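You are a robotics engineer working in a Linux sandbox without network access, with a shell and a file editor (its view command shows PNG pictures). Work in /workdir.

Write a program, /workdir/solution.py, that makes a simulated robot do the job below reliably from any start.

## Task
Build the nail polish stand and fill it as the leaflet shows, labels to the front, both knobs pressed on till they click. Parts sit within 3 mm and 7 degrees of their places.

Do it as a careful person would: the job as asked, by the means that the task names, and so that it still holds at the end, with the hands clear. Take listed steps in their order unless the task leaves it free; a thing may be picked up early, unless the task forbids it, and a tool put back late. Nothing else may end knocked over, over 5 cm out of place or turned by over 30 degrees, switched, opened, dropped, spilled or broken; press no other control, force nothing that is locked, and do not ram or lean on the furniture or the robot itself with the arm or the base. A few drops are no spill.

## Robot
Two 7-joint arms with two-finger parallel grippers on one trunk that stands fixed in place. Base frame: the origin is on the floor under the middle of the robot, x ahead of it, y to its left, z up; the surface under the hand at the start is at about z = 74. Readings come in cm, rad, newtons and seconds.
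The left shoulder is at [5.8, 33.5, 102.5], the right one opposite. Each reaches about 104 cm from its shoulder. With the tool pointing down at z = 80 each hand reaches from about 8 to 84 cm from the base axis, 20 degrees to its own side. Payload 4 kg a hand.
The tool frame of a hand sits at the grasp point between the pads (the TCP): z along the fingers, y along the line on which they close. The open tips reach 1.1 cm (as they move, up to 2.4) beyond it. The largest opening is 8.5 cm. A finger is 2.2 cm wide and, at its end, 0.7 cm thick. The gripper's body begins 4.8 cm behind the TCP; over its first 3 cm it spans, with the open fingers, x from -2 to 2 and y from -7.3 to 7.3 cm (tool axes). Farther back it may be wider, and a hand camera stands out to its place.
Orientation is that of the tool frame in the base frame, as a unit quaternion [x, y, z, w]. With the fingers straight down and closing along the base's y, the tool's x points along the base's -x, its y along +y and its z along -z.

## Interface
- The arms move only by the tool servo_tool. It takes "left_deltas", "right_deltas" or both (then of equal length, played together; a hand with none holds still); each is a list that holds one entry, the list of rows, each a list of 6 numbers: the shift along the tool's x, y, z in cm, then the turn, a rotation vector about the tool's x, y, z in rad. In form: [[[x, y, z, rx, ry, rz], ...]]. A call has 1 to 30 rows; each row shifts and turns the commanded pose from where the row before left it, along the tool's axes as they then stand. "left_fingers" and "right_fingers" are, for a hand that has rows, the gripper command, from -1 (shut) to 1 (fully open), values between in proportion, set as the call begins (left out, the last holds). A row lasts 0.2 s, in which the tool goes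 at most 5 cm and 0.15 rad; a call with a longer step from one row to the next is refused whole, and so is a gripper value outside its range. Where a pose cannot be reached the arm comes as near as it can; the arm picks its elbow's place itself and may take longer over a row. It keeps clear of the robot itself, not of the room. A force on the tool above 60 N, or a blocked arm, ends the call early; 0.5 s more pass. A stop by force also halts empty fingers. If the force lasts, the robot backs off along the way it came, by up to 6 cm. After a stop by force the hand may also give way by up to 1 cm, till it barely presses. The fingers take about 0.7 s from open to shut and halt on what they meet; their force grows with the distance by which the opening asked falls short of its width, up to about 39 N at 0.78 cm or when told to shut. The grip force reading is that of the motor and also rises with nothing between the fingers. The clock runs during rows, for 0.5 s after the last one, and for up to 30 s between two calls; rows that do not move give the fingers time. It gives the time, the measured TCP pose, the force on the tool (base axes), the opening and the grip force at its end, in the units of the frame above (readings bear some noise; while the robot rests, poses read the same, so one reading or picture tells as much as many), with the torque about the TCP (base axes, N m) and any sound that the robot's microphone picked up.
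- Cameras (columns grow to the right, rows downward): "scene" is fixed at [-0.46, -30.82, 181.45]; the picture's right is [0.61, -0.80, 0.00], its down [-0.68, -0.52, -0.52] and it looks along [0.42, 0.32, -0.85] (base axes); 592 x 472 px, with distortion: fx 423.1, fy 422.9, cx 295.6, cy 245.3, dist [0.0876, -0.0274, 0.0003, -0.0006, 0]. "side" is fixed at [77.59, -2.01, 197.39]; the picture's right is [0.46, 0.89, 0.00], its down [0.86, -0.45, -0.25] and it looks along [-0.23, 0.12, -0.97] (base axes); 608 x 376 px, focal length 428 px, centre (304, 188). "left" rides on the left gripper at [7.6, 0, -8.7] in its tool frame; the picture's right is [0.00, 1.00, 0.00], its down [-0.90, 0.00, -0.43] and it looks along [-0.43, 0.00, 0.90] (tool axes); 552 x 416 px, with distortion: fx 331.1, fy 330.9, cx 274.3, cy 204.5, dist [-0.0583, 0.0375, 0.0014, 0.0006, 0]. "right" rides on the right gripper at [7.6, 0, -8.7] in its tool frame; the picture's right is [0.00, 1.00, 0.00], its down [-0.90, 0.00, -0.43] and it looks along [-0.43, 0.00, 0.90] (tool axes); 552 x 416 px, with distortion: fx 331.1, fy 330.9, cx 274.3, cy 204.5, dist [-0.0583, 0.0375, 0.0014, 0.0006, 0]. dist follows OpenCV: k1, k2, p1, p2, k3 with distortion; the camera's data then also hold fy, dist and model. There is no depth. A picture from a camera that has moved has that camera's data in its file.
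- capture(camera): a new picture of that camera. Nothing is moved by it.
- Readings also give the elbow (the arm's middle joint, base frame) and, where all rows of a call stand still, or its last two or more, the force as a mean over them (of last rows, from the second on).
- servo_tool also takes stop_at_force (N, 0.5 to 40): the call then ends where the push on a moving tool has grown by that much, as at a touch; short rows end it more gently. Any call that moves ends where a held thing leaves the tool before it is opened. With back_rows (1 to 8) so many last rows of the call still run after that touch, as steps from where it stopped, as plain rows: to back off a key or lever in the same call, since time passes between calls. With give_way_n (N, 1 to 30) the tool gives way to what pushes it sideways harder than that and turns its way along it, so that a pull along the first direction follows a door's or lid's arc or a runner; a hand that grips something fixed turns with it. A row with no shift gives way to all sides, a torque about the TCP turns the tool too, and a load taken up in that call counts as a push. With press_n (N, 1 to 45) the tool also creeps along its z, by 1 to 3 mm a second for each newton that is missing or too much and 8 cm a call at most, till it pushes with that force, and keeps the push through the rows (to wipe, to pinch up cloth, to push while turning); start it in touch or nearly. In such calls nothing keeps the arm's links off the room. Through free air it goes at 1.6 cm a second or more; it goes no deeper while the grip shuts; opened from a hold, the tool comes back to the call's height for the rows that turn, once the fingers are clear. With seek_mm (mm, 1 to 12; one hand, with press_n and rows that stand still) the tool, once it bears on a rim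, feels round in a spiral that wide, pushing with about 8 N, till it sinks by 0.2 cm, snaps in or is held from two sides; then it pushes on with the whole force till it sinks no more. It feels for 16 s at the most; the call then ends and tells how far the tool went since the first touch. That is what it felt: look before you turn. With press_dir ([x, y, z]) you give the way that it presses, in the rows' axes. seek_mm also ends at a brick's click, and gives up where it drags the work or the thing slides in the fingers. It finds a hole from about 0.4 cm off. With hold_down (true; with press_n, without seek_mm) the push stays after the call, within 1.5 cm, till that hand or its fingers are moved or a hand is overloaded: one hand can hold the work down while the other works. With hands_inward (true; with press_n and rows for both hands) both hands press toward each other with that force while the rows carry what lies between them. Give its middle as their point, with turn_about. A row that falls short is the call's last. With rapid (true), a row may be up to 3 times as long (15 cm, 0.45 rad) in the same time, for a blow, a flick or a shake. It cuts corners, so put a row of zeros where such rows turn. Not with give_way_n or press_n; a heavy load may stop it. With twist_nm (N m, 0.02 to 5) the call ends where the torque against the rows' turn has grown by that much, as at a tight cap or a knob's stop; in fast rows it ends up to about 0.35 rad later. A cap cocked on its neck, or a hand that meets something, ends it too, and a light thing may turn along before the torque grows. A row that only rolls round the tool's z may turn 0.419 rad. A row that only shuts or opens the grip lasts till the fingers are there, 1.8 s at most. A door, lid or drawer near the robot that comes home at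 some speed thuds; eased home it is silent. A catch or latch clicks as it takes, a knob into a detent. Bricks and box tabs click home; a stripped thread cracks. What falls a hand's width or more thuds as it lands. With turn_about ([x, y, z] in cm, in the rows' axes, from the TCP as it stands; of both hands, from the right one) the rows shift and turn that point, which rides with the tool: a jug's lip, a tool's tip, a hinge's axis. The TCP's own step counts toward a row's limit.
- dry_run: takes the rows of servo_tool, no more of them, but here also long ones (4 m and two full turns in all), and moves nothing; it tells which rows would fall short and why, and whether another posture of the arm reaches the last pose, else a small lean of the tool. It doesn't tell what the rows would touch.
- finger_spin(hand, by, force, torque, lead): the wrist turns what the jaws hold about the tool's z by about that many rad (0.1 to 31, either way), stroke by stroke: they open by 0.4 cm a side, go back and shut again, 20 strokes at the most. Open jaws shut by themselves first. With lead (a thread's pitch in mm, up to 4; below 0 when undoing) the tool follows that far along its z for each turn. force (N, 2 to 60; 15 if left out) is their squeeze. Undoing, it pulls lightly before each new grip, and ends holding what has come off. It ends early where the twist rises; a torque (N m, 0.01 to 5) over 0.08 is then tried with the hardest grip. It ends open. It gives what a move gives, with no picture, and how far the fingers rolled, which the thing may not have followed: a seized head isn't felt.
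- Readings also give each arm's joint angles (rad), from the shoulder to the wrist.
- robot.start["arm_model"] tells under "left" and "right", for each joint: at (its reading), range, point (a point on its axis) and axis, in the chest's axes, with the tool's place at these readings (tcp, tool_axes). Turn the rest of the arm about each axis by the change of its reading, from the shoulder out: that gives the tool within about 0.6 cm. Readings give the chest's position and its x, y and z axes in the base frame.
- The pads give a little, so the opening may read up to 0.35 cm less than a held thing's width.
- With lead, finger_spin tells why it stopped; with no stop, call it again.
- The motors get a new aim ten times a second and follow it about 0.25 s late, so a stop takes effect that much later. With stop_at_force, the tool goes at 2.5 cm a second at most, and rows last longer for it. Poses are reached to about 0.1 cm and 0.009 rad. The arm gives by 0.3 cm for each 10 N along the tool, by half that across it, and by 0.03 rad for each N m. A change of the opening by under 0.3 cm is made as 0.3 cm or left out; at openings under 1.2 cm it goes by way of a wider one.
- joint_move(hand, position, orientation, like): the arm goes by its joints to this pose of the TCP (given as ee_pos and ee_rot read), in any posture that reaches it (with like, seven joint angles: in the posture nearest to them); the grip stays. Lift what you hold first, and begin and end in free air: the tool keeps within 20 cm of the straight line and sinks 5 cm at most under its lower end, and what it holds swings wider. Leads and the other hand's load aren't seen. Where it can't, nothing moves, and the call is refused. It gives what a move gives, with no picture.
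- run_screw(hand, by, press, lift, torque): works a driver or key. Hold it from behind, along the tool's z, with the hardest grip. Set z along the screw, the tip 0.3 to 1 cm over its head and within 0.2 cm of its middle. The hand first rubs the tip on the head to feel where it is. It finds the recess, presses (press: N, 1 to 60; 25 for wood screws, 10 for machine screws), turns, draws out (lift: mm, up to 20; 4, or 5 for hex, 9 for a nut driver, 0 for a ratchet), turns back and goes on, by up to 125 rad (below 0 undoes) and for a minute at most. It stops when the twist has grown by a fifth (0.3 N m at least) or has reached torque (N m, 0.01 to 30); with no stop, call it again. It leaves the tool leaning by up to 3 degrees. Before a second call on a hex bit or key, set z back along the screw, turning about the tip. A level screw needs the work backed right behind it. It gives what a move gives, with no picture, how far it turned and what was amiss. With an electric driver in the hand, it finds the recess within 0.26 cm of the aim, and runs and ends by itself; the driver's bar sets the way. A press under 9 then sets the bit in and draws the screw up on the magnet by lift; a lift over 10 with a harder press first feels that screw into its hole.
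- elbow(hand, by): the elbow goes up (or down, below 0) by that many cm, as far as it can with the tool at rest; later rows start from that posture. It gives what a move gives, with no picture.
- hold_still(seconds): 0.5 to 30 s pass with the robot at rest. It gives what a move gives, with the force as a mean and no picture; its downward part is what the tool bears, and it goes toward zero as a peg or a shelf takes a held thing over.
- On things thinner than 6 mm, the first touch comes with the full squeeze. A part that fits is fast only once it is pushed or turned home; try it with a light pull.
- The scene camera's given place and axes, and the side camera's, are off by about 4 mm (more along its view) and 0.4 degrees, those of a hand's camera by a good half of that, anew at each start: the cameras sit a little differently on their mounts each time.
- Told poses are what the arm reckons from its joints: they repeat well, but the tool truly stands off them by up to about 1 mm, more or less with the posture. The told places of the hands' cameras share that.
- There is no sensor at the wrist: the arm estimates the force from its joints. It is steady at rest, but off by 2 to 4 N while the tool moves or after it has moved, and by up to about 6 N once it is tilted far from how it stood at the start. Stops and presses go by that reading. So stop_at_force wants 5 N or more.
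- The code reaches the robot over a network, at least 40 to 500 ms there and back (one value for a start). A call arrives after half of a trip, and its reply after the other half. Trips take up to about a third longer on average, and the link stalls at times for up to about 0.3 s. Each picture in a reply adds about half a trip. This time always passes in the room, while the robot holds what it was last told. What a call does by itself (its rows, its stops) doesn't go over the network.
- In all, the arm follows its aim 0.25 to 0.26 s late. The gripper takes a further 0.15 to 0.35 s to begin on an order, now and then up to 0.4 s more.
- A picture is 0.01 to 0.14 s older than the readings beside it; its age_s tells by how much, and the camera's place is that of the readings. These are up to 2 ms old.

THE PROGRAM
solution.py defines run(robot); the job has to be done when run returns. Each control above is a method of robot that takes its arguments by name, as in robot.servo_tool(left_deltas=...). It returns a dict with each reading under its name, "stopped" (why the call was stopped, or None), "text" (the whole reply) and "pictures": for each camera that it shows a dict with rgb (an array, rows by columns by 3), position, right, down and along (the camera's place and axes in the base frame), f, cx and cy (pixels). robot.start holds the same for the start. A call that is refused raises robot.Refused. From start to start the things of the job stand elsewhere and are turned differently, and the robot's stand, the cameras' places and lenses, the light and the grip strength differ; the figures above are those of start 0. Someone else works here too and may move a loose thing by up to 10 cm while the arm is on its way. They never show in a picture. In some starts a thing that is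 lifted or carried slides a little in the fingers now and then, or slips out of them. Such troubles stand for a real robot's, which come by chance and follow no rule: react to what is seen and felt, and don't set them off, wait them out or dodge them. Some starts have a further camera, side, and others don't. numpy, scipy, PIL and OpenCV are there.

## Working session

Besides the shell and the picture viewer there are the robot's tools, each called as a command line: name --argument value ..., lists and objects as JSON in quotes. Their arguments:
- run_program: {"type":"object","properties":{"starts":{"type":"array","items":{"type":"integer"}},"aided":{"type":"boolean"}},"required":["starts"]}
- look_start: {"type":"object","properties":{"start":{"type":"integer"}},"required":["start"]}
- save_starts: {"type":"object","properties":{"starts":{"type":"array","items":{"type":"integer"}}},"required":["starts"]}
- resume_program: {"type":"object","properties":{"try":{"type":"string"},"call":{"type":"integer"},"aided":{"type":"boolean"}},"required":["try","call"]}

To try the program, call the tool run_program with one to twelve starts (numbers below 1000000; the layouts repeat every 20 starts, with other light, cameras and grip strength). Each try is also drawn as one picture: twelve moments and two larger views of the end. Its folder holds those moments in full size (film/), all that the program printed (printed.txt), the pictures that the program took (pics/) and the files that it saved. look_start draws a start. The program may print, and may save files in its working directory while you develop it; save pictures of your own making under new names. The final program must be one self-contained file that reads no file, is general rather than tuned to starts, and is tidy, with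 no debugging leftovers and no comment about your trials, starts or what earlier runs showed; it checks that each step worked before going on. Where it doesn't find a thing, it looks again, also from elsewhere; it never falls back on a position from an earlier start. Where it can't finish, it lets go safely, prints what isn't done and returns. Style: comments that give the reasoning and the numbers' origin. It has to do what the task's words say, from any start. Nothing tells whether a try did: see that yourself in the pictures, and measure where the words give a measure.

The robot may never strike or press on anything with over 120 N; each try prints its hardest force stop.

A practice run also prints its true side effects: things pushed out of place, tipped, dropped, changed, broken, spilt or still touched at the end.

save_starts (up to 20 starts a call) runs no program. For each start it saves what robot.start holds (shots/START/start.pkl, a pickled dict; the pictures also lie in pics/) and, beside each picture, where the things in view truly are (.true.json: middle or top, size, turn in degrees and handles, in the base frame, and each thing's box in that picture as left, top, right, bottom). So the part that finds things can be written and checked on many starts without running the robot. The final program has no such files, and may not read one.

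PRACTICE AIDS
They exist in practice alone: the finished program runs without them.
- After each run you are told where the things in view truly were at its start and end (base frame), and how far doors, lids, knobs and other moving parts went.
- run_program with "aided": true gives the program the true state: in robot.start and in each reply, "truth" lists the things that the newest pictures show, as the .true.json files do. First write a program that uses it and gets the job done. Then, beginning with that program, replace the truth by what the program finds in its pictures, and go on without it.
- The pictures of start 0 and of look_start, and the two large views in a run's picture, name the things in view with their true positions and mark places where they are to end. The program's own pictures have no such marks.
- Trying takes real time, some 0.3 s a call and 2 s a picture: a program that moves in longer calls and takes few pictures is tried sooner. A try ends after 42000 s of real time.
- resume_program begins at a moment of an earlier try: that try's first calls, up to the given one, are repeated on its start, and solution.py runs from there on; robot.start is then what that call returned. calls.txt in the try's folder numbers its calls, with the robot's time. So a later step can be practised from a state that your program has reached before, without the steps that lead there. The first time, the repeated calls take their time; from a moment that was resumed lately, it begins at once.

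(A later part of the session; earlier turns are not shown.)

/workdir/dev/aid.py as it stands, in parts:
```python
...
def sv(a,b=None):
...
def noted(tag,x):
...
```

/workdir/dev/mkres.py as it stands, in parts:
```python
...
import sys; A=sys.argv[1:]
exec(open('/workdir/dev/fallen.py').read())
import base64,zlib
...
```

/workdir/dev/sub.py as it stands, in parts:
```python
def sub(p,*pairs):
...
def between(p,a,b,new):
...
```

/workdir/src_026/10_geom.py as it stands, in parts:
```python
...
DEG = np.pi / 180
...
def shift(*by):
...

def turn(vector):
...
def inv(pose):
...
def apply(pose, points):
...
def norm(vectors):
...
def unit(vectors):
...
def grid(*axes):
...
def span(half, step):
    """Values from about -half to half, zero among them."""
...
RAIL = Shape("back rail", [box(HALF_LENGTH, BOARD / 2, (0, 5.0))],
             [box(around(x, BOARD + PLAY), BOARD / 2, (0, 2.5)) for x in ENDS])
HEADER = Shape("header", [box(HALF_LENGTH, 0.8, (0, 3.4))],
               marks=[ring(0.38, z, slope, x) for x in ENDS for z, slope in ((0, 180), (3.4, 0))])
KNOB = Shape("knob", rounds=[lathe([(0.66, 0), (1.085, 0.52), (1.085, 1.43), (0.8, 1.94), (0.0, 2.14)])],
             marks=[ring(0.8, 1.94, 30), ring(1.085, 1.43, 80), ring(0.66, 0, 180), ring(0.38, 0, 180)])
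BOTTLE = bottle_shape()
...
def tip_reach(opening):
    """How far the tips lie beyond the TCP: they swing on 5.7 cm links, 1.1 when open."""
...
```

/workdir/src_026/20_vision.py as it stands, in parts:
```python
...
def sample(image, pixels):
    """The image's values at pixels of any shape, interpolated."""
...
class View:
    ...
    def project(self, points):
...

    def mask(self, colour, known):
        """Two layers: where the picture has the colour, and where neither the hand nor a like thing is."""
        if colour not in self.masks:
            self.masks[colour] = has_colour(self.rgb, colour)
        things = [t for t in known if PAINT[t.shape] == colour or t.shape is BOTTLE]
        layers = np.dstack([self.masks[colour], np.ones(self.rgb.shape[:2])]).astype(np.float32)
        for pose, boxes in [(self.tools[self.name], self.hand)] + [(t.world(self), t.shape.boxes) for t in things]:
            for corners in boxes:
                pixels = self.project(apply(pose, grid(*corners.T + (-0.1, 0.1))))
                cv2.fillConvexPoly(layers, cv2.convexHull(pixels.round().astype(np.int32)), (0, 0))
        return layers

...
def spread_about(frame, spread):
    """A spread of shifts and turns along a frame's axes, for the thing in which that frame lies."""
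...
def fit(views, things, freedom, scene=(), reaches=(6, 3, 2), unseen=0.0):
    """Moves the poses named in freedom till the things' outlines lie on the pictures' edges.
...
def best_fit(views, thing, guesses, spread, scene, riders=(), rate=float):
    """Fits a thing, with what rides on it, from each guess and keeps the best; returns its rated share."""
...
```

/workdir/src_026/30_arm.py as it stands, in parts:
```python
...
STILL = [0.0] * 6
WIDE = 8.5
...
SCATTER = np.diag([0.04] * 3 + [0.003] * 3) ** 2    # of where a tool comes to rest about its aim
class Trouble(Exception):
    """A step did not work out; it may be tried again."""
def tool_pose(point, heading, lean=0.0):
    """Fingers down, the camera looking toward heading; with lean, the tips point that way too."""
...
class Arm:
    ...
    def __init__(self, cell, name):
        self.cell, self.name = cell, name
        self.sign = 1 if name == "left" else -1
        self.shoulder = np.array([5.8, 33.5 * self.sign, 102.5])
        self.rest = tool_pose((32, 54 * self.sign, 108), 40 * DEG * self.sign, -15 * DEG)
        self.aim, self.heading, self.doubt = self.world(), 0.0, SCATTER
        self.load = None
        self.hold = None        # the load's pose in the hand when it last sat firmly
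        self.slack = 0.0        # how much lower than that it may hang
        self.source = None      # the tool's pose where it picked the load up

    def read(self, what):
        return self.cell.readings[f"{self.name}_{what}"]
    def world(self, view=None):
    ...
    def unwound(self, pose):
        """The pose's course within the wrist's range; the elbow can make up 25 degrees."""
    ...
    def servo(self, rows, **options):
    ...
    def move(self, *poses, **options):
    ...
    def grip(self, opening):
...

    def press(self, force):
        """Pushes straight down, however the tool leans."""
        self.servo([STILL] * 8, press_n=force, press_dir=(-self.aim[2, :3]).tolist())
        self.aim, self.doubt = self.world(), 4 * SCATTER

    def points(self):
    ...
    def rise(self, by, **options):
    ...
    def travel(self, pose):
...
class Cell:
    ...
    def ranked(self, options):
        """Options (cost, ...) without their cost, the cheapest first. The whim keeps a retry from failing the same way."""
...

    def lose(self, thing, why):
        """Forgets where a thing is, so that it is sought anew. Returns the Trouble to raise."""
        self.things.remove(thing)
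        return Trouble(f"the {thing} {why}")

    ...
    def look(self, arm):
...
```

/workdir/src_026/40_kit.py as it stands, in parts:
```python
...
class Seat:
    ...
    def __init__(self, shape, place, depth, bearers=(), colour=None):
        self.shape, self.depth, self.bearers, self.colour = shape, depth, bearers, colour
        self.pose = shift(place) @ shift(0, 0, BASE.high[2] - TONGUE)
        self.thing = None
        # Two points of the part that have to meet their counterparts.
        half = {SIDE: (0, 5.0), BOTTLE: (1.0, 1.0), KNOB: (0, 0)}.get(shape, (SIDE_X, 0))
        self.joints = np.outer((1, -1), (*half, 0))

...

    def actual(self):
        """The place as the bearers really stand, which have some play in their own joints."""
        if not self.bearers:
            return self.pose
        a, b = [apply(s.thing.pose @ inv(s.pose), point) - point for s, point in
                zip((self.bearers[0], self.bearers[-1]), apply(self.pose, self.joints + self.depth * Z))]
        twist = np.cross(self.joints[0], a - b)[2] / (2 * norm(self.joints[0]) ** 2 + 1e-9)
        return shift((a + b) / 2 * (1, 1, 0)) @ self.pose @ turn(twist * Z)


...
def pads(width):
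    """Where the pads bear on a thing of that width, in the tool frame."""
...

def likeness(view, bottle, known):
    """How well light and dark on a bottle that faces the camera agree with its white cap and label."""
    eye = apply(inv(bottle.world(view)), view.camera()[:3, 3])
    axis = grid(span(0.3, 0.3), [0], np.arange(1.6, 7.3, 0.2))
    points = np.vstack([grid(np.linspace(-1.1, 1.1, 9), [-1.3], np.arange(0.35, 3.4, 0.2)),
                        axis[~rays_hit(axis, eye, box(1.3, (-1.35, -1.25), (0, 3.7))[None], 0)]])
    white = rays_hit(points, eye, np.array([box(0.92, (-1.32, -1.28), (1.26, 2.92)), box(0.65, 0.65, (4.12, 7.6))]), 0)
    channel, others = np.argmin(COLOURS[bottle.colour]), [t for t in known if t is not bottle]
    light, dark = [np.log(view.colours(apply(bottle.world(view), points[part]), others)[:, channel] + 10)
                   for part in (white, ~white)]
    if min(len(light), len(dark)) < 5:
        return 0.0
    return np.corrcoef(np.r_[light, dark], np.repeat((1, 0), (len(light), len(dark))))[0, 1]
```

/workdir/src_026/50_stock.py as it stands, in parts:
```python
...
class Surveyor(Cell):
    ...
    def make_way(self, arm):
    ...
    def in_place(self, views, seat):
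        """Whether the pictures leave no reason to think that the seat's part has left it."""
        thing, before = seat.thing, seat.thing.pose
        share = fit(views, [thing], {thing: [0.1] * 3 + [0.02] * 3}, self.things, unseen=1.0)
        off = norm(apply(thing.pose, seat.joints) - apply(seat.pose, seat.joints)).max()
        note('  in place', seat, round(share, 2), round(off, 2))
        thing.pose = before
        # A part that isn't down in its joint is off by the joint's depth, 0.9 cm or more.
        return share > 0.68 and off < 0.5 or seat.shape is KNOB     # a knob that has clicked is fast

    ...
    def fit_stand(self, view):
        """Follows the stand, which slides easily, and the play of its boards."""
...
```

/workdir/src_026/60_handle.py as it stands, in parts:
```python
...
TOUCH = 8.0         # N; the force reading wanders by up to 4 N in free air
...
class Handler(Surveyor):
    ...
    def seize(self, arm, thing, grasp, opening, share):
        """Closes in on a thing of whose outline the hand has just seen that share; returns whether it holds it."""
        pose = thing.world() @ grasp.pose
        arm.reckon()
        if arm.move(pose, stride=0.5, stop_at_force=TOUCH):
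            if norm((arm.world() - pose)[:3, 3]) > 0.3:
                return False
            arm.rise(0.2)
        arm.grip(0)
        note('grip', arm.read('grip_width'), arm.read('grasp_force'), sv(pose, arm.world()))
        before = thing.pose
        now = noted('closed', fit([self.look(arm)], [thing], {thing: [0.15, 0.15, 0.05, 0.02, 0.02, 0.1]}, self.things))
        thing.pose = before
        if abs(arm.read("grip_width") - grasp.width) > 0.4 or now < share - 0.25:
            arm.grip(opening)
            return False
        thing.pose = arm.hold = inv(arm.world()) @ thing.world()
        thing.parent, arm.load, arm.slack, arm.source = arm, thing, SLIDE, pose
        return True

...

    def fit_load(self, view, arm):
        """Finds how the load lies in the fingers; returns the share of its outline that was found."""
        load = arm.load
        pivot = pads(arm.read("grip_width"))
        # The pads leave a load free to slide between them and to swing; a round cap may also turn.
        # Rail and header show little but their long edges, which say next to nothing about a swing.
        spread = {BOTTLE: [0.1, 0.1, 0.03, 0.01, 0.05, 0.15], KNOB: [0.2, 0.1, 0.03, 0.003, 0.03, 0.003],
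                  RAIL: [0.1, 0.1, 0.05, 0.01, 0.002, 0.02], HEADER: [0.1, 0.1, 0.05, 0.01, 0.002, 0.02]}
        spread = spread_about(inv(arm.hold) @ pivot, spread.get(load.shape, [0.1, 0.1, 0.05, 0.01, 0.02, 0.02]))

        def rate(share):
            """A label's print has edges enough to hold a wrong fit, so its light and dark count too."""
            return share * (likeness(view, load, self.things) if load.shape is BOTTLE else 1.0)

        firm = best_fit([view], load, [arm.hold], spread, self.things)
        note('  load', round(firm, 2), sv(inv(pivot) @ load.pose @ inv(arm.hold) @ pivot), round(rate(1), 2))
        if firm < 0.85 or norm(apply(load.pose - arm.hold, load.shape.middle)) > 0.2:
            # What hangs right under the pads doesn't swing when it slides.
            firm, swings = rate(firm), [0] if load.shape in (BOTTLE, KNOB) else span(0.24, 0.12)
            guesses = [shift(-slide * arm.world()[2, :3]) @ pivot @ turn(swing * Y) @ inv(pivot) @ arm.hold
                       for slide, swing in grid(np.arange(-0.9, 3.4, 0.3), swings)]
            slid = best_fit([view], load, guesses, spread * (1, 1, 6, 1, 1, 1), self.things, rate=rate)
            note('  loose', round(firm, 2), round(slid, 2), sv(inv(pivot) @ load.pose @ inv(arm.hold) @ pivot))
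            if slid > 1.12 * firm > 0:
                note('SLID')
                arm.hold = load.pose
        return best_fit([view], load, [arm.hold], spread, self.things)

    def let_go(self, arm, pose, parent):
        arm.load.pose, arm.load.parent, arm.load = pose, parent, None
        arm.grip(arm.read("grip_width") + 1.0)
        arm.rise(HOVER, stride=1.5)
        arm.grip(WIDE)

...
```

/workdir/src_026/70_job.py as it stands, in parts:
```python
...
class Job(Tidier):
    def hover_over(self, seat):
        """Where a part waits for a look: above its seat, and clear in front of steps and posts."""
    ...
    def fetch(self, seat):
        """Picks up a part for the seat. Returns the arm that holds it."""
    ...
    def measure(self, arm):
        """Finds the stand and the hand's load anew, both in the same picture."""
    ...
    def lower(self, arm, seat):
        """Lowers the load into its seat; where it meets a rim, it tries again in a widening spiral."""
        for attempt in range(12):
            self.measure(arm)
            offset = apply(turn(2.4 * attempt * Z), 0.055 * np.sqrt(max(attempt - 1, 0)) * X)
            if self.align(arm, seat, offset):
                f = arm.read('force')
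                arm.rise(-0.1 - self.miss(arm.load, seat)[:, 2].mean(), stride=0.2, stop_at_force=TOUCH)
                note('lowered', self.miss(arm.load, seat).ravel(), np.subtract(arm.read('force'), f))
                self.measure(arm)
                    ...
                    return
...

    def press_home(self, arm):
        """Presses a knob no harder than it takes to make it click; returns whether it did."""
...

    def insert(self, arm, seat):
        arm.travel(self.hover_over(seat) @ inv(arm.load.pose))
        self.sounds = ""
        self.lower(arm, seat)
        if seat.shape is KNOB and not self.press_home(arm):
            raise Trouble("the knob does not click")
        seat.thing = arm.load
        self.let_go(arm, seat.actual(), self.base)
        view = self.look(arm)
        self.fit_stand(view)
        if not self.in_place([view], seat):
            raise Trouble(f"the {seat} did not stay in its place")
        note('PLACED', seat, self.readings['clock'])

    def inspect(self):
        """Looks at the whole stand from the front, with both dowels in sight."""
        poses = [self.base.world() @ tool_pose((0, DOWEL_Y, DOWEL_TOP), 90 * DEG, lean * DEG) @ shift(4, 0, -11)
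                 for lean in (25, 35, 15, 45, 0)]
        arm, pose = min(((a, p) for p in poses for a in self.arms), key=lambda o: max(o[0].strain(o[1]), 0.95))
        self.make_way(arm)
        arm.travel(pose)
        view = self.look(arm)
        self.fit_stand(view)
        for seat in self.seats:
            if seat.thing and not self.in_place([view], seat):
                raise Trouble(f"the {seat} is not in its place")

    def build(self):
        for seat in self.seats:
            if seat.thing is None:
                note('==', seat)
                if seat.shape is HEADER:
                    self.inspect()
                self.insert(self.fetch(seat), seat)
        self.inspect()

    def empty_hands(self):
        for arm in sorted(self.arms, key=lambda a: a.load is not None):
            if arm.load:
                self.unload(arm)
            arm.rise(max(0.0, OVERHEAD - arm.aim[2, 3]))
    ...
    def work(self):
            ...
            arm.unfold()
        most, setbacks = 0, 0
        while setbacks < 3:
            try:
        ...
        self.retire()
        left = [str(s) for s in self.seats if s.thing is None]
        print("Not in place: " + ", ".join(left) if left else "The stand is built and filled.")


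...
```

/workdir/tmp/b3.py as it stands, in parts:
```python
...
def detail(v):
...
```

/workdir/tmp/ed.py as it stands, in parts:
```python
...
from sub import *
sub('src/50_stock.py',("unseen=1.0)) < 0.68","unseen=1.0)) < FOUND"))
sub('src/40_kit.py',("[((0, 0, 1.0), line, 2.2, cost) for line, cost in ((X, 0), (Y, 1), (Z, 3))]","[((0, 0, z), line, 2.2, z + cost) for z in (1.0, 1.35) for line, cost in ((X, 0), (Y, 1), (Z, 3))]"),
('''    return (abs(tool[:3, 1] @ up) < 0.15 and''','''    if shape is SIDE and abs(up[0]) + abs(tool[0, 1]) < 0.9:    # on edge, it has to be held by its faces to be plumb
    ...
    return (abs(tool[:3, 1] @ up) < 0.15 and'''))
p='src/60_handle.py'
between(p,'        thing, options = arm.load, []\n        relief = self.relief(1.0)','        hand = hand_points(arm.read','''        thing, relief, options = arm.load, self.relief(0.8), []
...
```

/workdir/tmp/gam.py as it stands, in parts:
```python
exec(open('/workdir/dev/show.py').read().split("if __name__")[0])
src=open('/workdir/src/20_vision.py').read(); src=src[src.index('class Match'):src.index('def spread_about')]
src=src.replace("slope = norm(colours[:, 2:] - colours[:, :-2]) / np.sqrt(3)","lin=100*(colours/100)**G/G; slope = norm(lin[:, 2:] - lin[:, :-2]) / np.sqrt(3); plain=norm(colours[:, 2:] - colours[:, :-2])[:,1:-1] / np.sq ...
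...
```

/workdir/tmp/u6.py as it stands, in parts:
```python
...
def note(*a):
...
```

View /workdir/tmp/a.png

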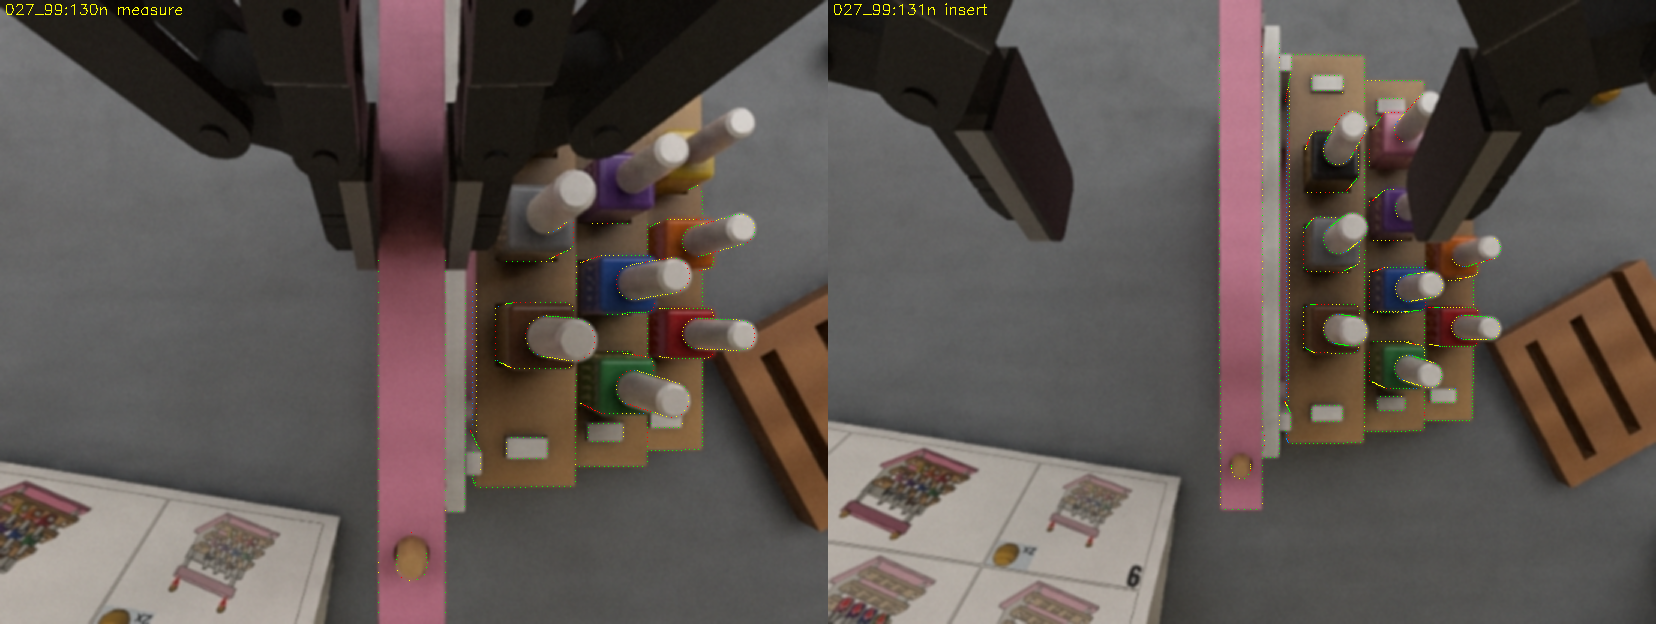

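```bash
cd /workdir && cat dev/sub.py && cat dev/mkres.py && cat > tmp/e1.py <<'E'
import sys; sys.path.insert(0,'/workdir/dev')
from sub import *
sub('src/30_arm.py',
('''    def press(self, force):
        """Pushes straight down, however the tool leans."""
        self.servo([STILL] * 8, press_n=force, press_dir=(-self.aim[2, :3]).tolist())
        self.aim, self.doubt = self.world(), 4 * SCATTER
''','''    def press(self):
        """Pushes straight down, no harder than it takes to hear a click, and comes up again."""
        up = self.aim[2, :3]
        for force in 15, 25, 35, 45:
            self.servo([STILL] * 8, press_n=force, press_dir=(-up).tolist())
            note('press', force, self.cell.sounds, self.read('force'), (self.world() - self.aim)[:3, 3])
            if self.cell.clicked():
                break
        # The commanded pose has crept 0.06 cm deeper for each newton.
        self.servo([[*(0.06 * force + 1) / 4 * up, 0, 0, 0]] * 4)
        self.aim, self.doubt = self.world(), SCATTER
'''),
('''        self.source = None      # the tool's pose where it picked the load up
''','''        self.source = None      # the tool's pose where it picked the load up
        self.sight = None       # what its camera saw there
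'''),
('''    def lose(self, thing, why):''','''    def clicked(self):
        return "snap" in self.sounds

    def lose(self, thing, why):'''))
sub('src/30_arm.py',('[[*(0.06 * force + 1) / 4 * up, 0, 0, 0]] * 4','[np.r_[(0.06 * force + 1) / 4 * up, 0, 0, 0].tolist()] * 4'))
sub('src/40_kit.py',
('''        self.thing = None
''','''        self.thing, self.clicked = None, False
'''),
('''    def actual(self):''','''    def done(self):
        return self.clicked if self.shape is KNOB else self.thing is not None

    def actual(self):'''))
s=open('src/40_kit.py').read()
s=s[:s.index('def likeness')]+'''def likeness(first, view, bottle):
    """Compares a held bottle's label and cap in two pictures of its hand: (correlation, shift in px).

    The correlation is over 0.75 if it has moved by no more than 2 mm, and near 0 if it has slid.
    """
    points = np.vstack([grid(span(1.0, 0.1), [-1.3], np.arange(1.1, 3.2, 0.1)),
                        grid(span(0.3, 0.1), [0], np.arange(2.0, 7.9, 0.07))])
    pixels, shifts = first.project(apply(bottle.world(first), points)), grid(span(3, 0.5), span(3, 0.5))
    agreement = unit(sample(view.detail(), pixels + shifts[:, None])) @ unit(sample(first.detail(), pixels))
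    return agreement.max(), norm(shifts[agreement.argmax()])
'''
open('src/40_kit.py','w').write(s)
sub('src/20_vision.py',('''    def mask(self, colour, known):''','''    def detail(self):
        """The picture's fine pattern of light and dark, without its grain and its shading."""
        light = np.log(self.rgb.min(-1) + 20)
        return cv2.GaussianBlur(light, (0, 0), 1.0) - cv2.GaussianBlur(light, (0, 0), 2.5)

    def mask(self, colour, known):'''))
sub('src/50_stock.py',
('{thing: [0.1] * 3 + [0.02] * 3}, self.things, unseen=1.0)','{thing: np.r_[[0.1] * 3, 0.07 / seat.shape.levers]}, self.things, unseen=1.0)'),
('''share > 0.68 and off < 0.5 or seat.shape is KNOB     # a knob that has clicked is fast''','''share > 0.76 and off < 0.5 or seat.clicked'''))
between('src/60_handle.py','    def fit_load','    def let_go','''    def fit_load(self, view, arm):
        """Finds how the load lies in the fingers; returns how sure that is, from 0 to 1."""
        load, pivot = arm.load, pads(arm.read("grip_width"))
        at_pads, load.pose = inv(arm.hold) @ pivot, arm.hold
        if load.shape is BOTTLE:
            # Nearly end-on and glossy, a bottle's outline can't tell a long slide from a swing. Its round cap may turn.
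            alike, drift = likeness(arm.sight, view, load)
            spread = spread_about(at_pads, [0.1, 0.1, 0.03, 0.01, 0.005 + 0.015 * drift, 0.15])
            best_fit([view], load, [arm.hold], spread, self.things)
            note('  load', round(alike, 2), sv(inv(pivot) @ load.pose @ inv(arm.hold) @ pivot), drift)
            return alike
        # The pads leave a load free to slide between them and to swing. Rail and header show
        # little but their long edges, which say next to nothing about a swing.
        spread = [0.1, 0.1, 0.05, 0.01, 0.002 if load.shape in (RAIL, HEADER) else 0.02, 0.02]
        spread = spread_about(at_pads, [0.2, 0.1, 0.03, 0.003, 0.03, 0.003] if load.shape is KNOB else spread)
        firm = best_fit([view], load, [arm.hold], spread, self.things)
        note('  load', round(firm, 2), sv(inv(pivot) @ load.pose @ inv(arm.hold) @ pivot))
        if firm < 0.85 or norm(apply(load.pose - arm.hold, load.shape.middle)) > 0.2:
            guesses = [shift(-slide * arm.world()[2, :3]) @ pivot @ turn(swing * Y) @ inv(pivot) @ arm.hold
                       for slide, swing in grid(np.arange(-0.9, 3.4, 0.3), [0] if load.shape is KNOB else span(0.24, 0.12))]
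            slid = best_fit([view], load, guesses, spread * (1, 1, 6, 1, 1, 1), self.things)
            note('  loose', round(firm, 2), round(slid, 2), sv(inv(pivot) @ load.pose @ inv(arm.hold) @ pivot))
            if slid > 1.12 * firm:
                note('SLID')
                arm.hold = load.pose
        return best_fit([view], load, [arm.hold], spread, self.things)

''')
sub('src/60_handle.py',
('''        before = thing.pose
        now = noted('closed', fit([self.look(arm)], [thing],''','''        before, arm.sight = thing.pose, self.look(arm)
        now = noted('closed', fit([arm.sight], [thing],'''))
between('src/70_job.py','    def press_home','    def inspect','''    def insert(self, arm, seat):
        arm.travel(self.hover_over(seat) @ inv(arm.load.pose))
        self.sounds = ""
        self.lower(arm, seat)
        seat.thing = arm.load
        self.let_go(arm, seat.actual(), self.base)
        seat.clicked, view = seat.shape is KNOB and self.clicked(), self.look(arm)
        self.fit_stand(view)
        if not self.in_place([view], seat):
            raise Trouble(f"the {seat} did not stay in its place")
        note('PLACED', seat, self.readings['clock'])

    def press_home(self, seat):
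        """Presses a knob with the tips of shut fingers; between the pads it would slide up before it clicks.

        The hand stands as upright as its reach allows. If it leans, the tips' lower edge does the pressing.
        """
        top, options = apply(seat.thing.world(), KNOB.high[2] * Z), []
        for arm, heading, lean in itertools.product(self.arms, span(180, 30), (0, 5, 10, 15)):
            pose = tool_pose(top, arm.heading + heading * DEG, lean * DEG) @ shift(-min(lean / 12, 0.9), 0, -tip_reach(0))
            strain = max(arm.strain(pose), arm.strain(shift(3 * Z) @ pose))
            effort = abs(arm.unwound(pose)[3] - arm.heading) / 3 + norm((pose - arm.aim)[:3, 3]) / 50
            options.append((lean / 5 + effort + 100 * max(0, strain - 0.97), arm, pose))
        arm, pose = self.ranked(options)[0]
        note('PRESS', arm.name, pose[:3, 2], arm.strain(pose))
        self.make_way(arm)
        arm.grip(0)
        arm.travel(shift(1.5 * Z) @ pose)
        self.sounds = ""
        arm.rise(-2.5, stride=0.2, stop_at_force=TOUCH)
        note('touched', (arm.world() - pose)[:3, 3])
        if norm((arm.world() - pose)[:3, 3]) < 0.6:
            arm.press()
        seat.clicked = self.clicked()
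        arm.move(shift(3 * Z) @ pose)
        arm.grip(WIDE)
        if not seat.clicked:
            raise Trouble("the knob does not click")

''')
sub('src/70_job.py',
('''                self.insert(self.fetch(seat), seat)
''','''                self.insert(self.fetch(seat), seat)
            if not seat.done():
                self.press_home(seat)
'''),
('if s.thing is None]\n        print','if not s.done()]\n        print'),
('''                self.measure(arm)
                note('SEEN\'''','''                if self.clicked():
                    return
                self.measure(arm)
                note('SEEN\''''))
E
python3 tmp/e1.py && grep -n "rate=" src/*.py; grep -n capture runs/027_start96/calls.txt | sed -n 130,131p; grep -n capture runs/027_start93/calls.txt | sed -n 127,129p; grep -n "pic 12[5-8] " runs/027_start93/notes.txt
```

```text
def sub(p,*pairs):
    s=open(p).read()
    for a,b in pairs:
        assert s.count(a)==1,(p,a,s.count(a))
        s=s.replace(a,b)
    open(p,'w').write(s)
def between(p,a,b,new):
    s=open(p).read(); i=s.index(a); j=s.index(b,i) if b else len(s)
    open(p,'w').write(s[:i]+new+s[j:])
# mkres.py RUN_START PIC [extra.py..]: solution.py that starts with the state known at that picture of that run (for resume_program)
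import sys; A=sys.argv[1:]
exec(open('/workdir/dev/fallen.py').read())
import base64,zlib
d=run_dir(A[0].replace('_','_start')); L=pickle.load(open(d+'/log.pkl','rb')); l=L[int(A[1])]
try: first=pickle.load(open(d+'/first.pkl','rb'))
except FileNotFoundError: j=stocked(d); first=dict(cards=j.cards.astype(np.float32),lettering=j.lettering,laid_out=j.laid_out.points[np.unique(j.laid_out.convex_hull)])
blob=base64.b64encode(zlib.compress(pickle.dumps((l['things'],l['mounts'],first))))
s=''.join(open(f).read() for f in sorted(glob.glob('/workdir/src/*.py'))+['/workdir/dev/aid.py'])
s+=f'''
import base64,zlib
_init=Job.__init__
def _i(j,robot):
    _init(j,robot); T,M,first=pickle.loads(zlib.decompress(base64.b64decode({blob!r})))
    SH={{s.name:s for s in(BASE,SIDE,TIER3,TIER4,RAIL,HEADER,KNOB,BOTTLE,RACK)}}; j.__dict__.update(first); j.laid_out=Delaunay(j.laid_out)
    for n,c,p,par in T:
        if par not in(None,'base'): continue
        t=Thing(SH[n],p,c); j.things.append(t)
        if t.shape is BASE: j.base=t
        if t.shape is RACK: j.rack=t
        if par: t.parent=j.base; t.marked=True; min(j.seats,key=lambda s:norm(s.pose[:3,3]-p[:3,3])).thing=t
    for k in M: j.mounts[k].pose=M[k]
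Job.__init__=_i
'''+''.join(open(f).read() for f in A[2:])
open('/workdir/solution.py','w').write(s)
src/20_vision.py:293:def best_fit(views, thing, guesses, spread, scene, riders=(), rate=float):
src/50_stock.py:212:                         rate=lambda _: self.evidence(near, thing))
580:580 1181.7 s capture
583:583 1188.4 s capture
532:532 926.1 s capture
536:536 934.7 s capture
541:541 941.8 s capture
470:  pic 125 right measure
477:  pic 126 right insert
482:  pic 127 right fetch
485:  pic 128 right seize
```

```bash
cd /workdir && python3 - <<'E'
import sys; sys.path.insert(0,'dev')
from sub import *
sub('dev/mkres.py',("    for k in M: j.mounts","    for s in j.seats: s.clicked=s.shape is KNOB and s.thing is not None\n    for k in M: j.mounts"))
E
python3 dev/mkres.py 027_96 130
```

```text
(no output)
```

resume_program --try "027_start96" --call 580

```text
start 96: the program ran to its end; ended at 1756 s after 285 calls; force stops 0; side effects: none; picture: runs/028_start96/film.png
truly, at the start (base frame, cm): stand base middle [56.3, 5.8, 74.6], turned 174.0 degrees; stepped side middle [51.6, 27.8, 85.4], turned -89.0 degrees; stepped side middle [51.5, 31.8, 85.4], turned -89.0 degrees; back rail middle [51.3, 36.3, 77.0], turned 1.0 degrees; header sign middle [47.6, 52.9, 75.7], turned 10.0 degrees; three-well tier middle [46.5, -18.0, 74.7], turned -93.0 degrees; sealed polish middle [36.8, -30.1, 77.8], turned 27.0 degrees; sealed polish middle [37.3, -18.2, 77.8], turned 1.0 degrees; sealed polish middle [31.4, -7.0, 77.8], turned 76.0 degrees; four-well tier middle [62.2, -18.5, 74.7], turned -90.0 degrees; sealed polish middle [37.2, 4.8, 77.8], turned -101.0 degrees; sealed polish middle [30.3, 4.7, 77.8], turned -91.0 degrees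; sealed polish middle [40.0, -24.3, 77.8], turned -119.0 degrees; sealed polish middle [37.9, -7.9, 77.8], turned -64.0 degrees; three-well tier middle [55.3, -19.0, 74.7], turned -93.0 degrees; sealed polish middle [34.9, -1.9, 77.8], turned -72.0 degrees
truly, at the end (base frame, cm): stand base middle [56.3, 5.8, 74.6], turned 174.0 degrees; stepped side middle [46.9, 6.6, 84.8], turned 174.0 degrees; stepped side middle [65.8, 4.6, 84.8], turned 174.0 degrees; back rail middle [55.6, -0.5, 85.2], turned -6.0 degrees; header sign middle [55.5, -2.1, 92.9], turned 174.0 degrees; three-well tier middle [57.0, 12.0, 78.1], turned 174.0 degrees; sealed polish middle [61.6, 11.5, 81.8], turned 174.0 degrees; sealed polish middle [57.1, 11.9, 81.8], turned 174.0 degrees; sealed polish middle [52.4, 12.5, 81.8], turned 174.0 degrees; four-well tier middle [56.5, 7.4, 81.1], turned -6.0 degrees; sealed polish middle [63.4, 6.7, 84.8], turned 174.0 degrees; sealed polish middle [58.8, 7.1, 84.8], turned 174.0 degrees; sealed polish middle [54.3, 7.7, 84.8], turned 174.0 degrees; sealed polish middle [49.7, 8.2, 84.8], turned 174.0 degrees; three-well tier middle [56.0, 2.8, 84.1], turned -6.0 degrees; sealed polish middle [60.6, 2.3, 87.8], turned 173.0 degrees
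Looking anew: the knob slipped out of the fingers.
The stand is built and filled.
```

```bash
cd /workdir && grep -vE "pic|in place|still|^    " runs/028_start96/notes.txt | cut -c1-170 | head -70; python3 dev/mkres.py 027_93 127
```

```text
stand 0.96 [56.321  5.772 74.021]
STOCK 1262.8 21 []
== knob
pre left 0.96 [-0.003 -0.011  0.004 -0.015  0.015  6.087] grasp [ 0.000  0.000 -1.000] 4.0
grip 2.16 23.9 [ 0.004  0.028 -0.017  0.047 -0.036  0.140]
closed 0.95
  load 0.95 [-0.015  0.020 -0.026  0.027  0.158 -0.002]
  stand 0.89 [-0.000  0.012 -0.050 -0.026] lean [ 0.065 -0.439]
lowered [0.005 0.047 0.106 0.005 0.047 0.106] [ 0.100 -0.500  3.000]
  load 0.93 [-0.019 -0.009 -0.034  0.029 -0.117 -0.002]
  stand 0.92 [ 0.020 -0.018 -0.017 -0.024] lean [-0.021 -0.464]
SEEN 0 [-0.030  0.080  0.132 -0.030  0.080  0.132]
  stand 0.97 [-0.001  0.020  0.012  0.039] lean [-0.054 -0.442]
PLACED knob 1309.0
PRESS left [-0.000  0.000 -1.000] 0.8293580331559974
  ! 1317.0 servo stopped in row 12 (left hand): the force on the tool changed by as much as was asked; the commanded pose now lies on the row's line, as far along as the 
touched [0.049 0.029 0.099]
  ! 1319.4 servo None {'heard': 'snap'}
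press 15 snap [0.4, 2.6, 14.6] [ 0.135  0.013 -0.181]
== knob
pre left 0.96 [-0.033  0.008  0.002 -0.041  0.004 -1.060] grasp [ 0.129  0.224 -0.966] 4.0
grip 2.21 23.8 [-0.041 -0.018 -0.053 -0.018  0.154  0.012]
closed 0.95
  ! 1341.7 servo stopped in row 9 (left hand): the held thing left the tool; the commanded pose is now the measured one 
TROUBLE the knob slipped out of the fingers 1342.7
stand 0.96 [56.303  5.740 74.010]
AROUND knob [42.209 26.339 75.139]
FALLEN knob [42.216 26.331 75.066] [-0.864 -0.503  0.001]
STOCK 1475.3 21 []
== knob
RELAY knob left 2.2 4.0 [0.000 1.705 1.899] [-0.463 -0.188 -0.866]
  there 0.92
grip 2.16 24.0 [ 0.131  0.146  0.074  0.208 -0.185  0.217]
closed 0.68
DOWN knob [36.000 20.000 75.085] [0.000 1.000 0.000]
  ! 1531.2 servo stopped in row 19 (left hand): the force on the tool changed by as much as was asked; the commanded pose now lies on the row's line, as far along as the 
AROUND knob [36.000 20.000 75.085]
FALLEN knob [35.725 20.147 75.077] [ 0.906  0.424 -0.015]
RELAY knob left 2.2 4.0 [-0.000  1.635  2.478] [-0.327 -0.553 -0.766]
  there 0.96
grip 2.16 23.8 [ 0.004  0.016 -0.019  0.164 -0.085  0.027]
closed 0.93
DOWN knob [36.000 18.000 75.070] [0.000 0.000 1.000]
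AROUND knob [36.000 18.000 75.070]
FALLEN knob [36.047 17.960 75.001] [ 0.000 -0.000  1.000]
pre right 0.98 [-0.026  0.013 -0.001 -0.001  0.028  1.080] grasp [-0.224 -0.129 -0.966] 4.0
grip 2.16 23.4 [ 0.046  0.030 -0.078  0.183  0.046 -0.420]
closed 0.9
  load 0.98 [ 0.006  0.031 -0.024 -0.008  0.644  0.002]
  stand 0.95 [ 0.011 -0.054 -0.065 -0.043] lean [-0.054 -0.311]
lowered [ 0.019 -0.017  0.075  0.019 -0.017  0.075] [-0.300 -0.300  2.400]
  load 0.95 [-0.018  0.009 -0.036  0.004  2.314 -0.001]
  stand 0.95 [-0.009 -0.018 -0.009  0.013] lean [-0.054 -0.399]
SEEN 0 [0.067 0.062 0.098 0.067 0.062 0.098]
  stand 0.89 [ 0.002  0.007  0.006 -0.026] lean [-0.054 -0.332]
PLACED knob 1709.4
PRESS right [ 0.159  0.071 -0.985] 0.9355936008256861
  ! 1717.8 servo stopped in row 13 (right hand): the force on the tool changed by as much as was asked; the commanded pose now lies on the row's line, as far along as the
touched [ 0.071 -0.008  0.095]
  ! 1720.2 servo None {'heard': 'snap'}
press 15 snap [-0.4, -3.9, 14.5] [ 0.105 -0.037 -0.151]
  stand 0.97 [-0.002  0.098  0.015  0.126] lean [-0.005 -0.246]
```

resume_program --try "027_start93" --call 532

```text
start 93: the program ran to its end; ended at 1079 s after 94 calls; force stops 0; side effects: none; picture: runs/029_start93/film.png
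truly, at the start (base frame, cm): stand base middle [52.1, -4.7, 74.6], turned -102.0 degrees; stepped side middle [48.9, 14.3, 85.4], turned -88.0 degrees; stepped side middle [48.8, 18.3, 85.4], turned -88.0 degrees; back rail middle [48.4, 22.8, 77.0], turned 2.0 degrees; header sign middle [45.8, 38.0, 75.7], turned 167.0 degrees; three-well tier middle [41.4, -34.3, 74.7], turned -90.0 degrees; sealed polish middle [26.4, -44.6, 77.8], turned -54.0 degrees; sealed polish middle [33.9, -34.9, 77.8], turned -106.0 degrees; sealed polish middle [28.0, -22.3, 77.8], turned -74.0 degrees; four-well tier middle [58.8, -33.0, 74.7], turned -97.0 degrees; sealed polish middle [35.9, -24.5, 77.8], turned -104.0 degrees; sealed polish middle [26.8, -6.1, 77.8], turned -108.0 degrees; sealed polish middle [32.0, -40.6, 77.8], turned -90.0 degrees; sealed polish middle [27.1, -35.2, 77.8], turned -68.0 degrees; three-well tier middle [49.7, -46.2, 74.7], turned 92.0 degrees; sealed polish middle [35.3, -16.2, 77.8], turned -63.0 degrees
truly, at the end (base frame, cm): stand base middle [52.2, -4.7, 74.6], turned -102.0 degrees; stepped side middle [50.3, -14.0, 84.8], turned -103.0 degrees; stepped side middle [54.4, 4.5, 84.8], turned -103.0 degrees; back rail middle [58.4, -6.1, 85.2], turned 77.0 degrees; header sign middle [59.9, -6.5, 92.9], turned -103.0 degrees; three-well tier middle [55.1, -5.4, 84.1], turned -103.0 degrees; sealed polish middle [47.1, 1.1, 81.8], turned -102.0 degrees; sealed polish middle [46.1, -3.4, 81.8], turned -103.0 degrees; sealed polish middle [45.2, -7.9, 81.8], turned -103.0 degrees; four-well tier middle [50.6, -4.4, 81.1], turned -103.0 degrees; sealed polish middle [52.1, 2.4, 84.8], turned -103.0 degrees; sealed polish middle [51.1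, -2.1, 84.8], turned -103.0 degrees; sealed polish middle [50.1, -6.6, 84.8], turned -103.0 degrees; sealed polish middle [49.1, -11.1, 84.8], turned -102.0 degrees; three-well tier middle [46.2, -3.4, 78.1], turned 77.0 degrees; sealed polish middle [56.1, -0.9, 87.8], turned -103.0 degrees
The stand is built and filled.
```

```bash
cd /workdir && grep -E "PRESS|press|touched|SHORT|snap" runs/029_start93/notes.txt | cut -c1-170; sed -i 's/while setbacks < 3:/while setbacks < 5:/' src/70_job.py; cat src/*.py dev/aid.py > solution.py; cat dev/sum.py
```

```text
PRESS left [ 0.083  0.027 -0.996] 0.9464159037679915
touched [ 0.069 -0.044  0.051]
press 15  [0.9, -0.1, 15.0] [ 0.054 -0.072 -0.040]
  ! 1060.2 servo None {'heard': 'snap'}
press 25 snap [-0.7, 1.2, 24.9] [ 0.084 -0.212 -0.210]
# short digest of runs' notes
import sys,glob,re,numpy as np
for d in sorted(sum([glob.glob(f'/workdir/runs/{r}*') for r in sys.argv[1:]],[])):
    L=open(d+'/notes.txt').read().split('\n'); print('--',d.split('/')[-1]); seat=pic=''; o=[]
    for l in L:
        w=l.split()
        if not w: continue
        if w[0]=='==': seat=' '.join(w[1:]).replace(' bottle','').replace('-well tier','')
        elif w[0]=='pic': pic=w[1]
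        elif w[0]=='stand' and float(w[1])<.8 or w[0]=='load' and float(w[1])<.8 or w[0]=='closed' and float(w[1])<.8: o.append(f'{seat}:{w[0]} {w[1]}@{pic}')
        elif w[0]=='pre' and float(w[2])<.8: o.append(f'{seat}:pre {w[2]}@{pic}')
        elif w[0]=='in' and (float(w[-2])<.7 or float(w[-1])>.3): o.append(f'in {w[2]} {w[-2]} {w[-1]}@{pic}')
        elif w[0]=='SEEN' and int(w[1])>0: o.append(f'{seat}:try{w[1]}')
        elif w[0]=='SLID': o.append(f'{seat}:SLID@{pic}')
        elif w[0]=='press': o.append(' '.join(w[:3]) if w[2].startswith('snap') else 'p')
        elif w[0] in('TROUBLE','STOCK','RELAY','HAND','DOWN','FALLEN','SHORT') or 'Error' in l: o.append('\n'+l[:150]+'@'+pic)
    print(' | '.join(o))
```

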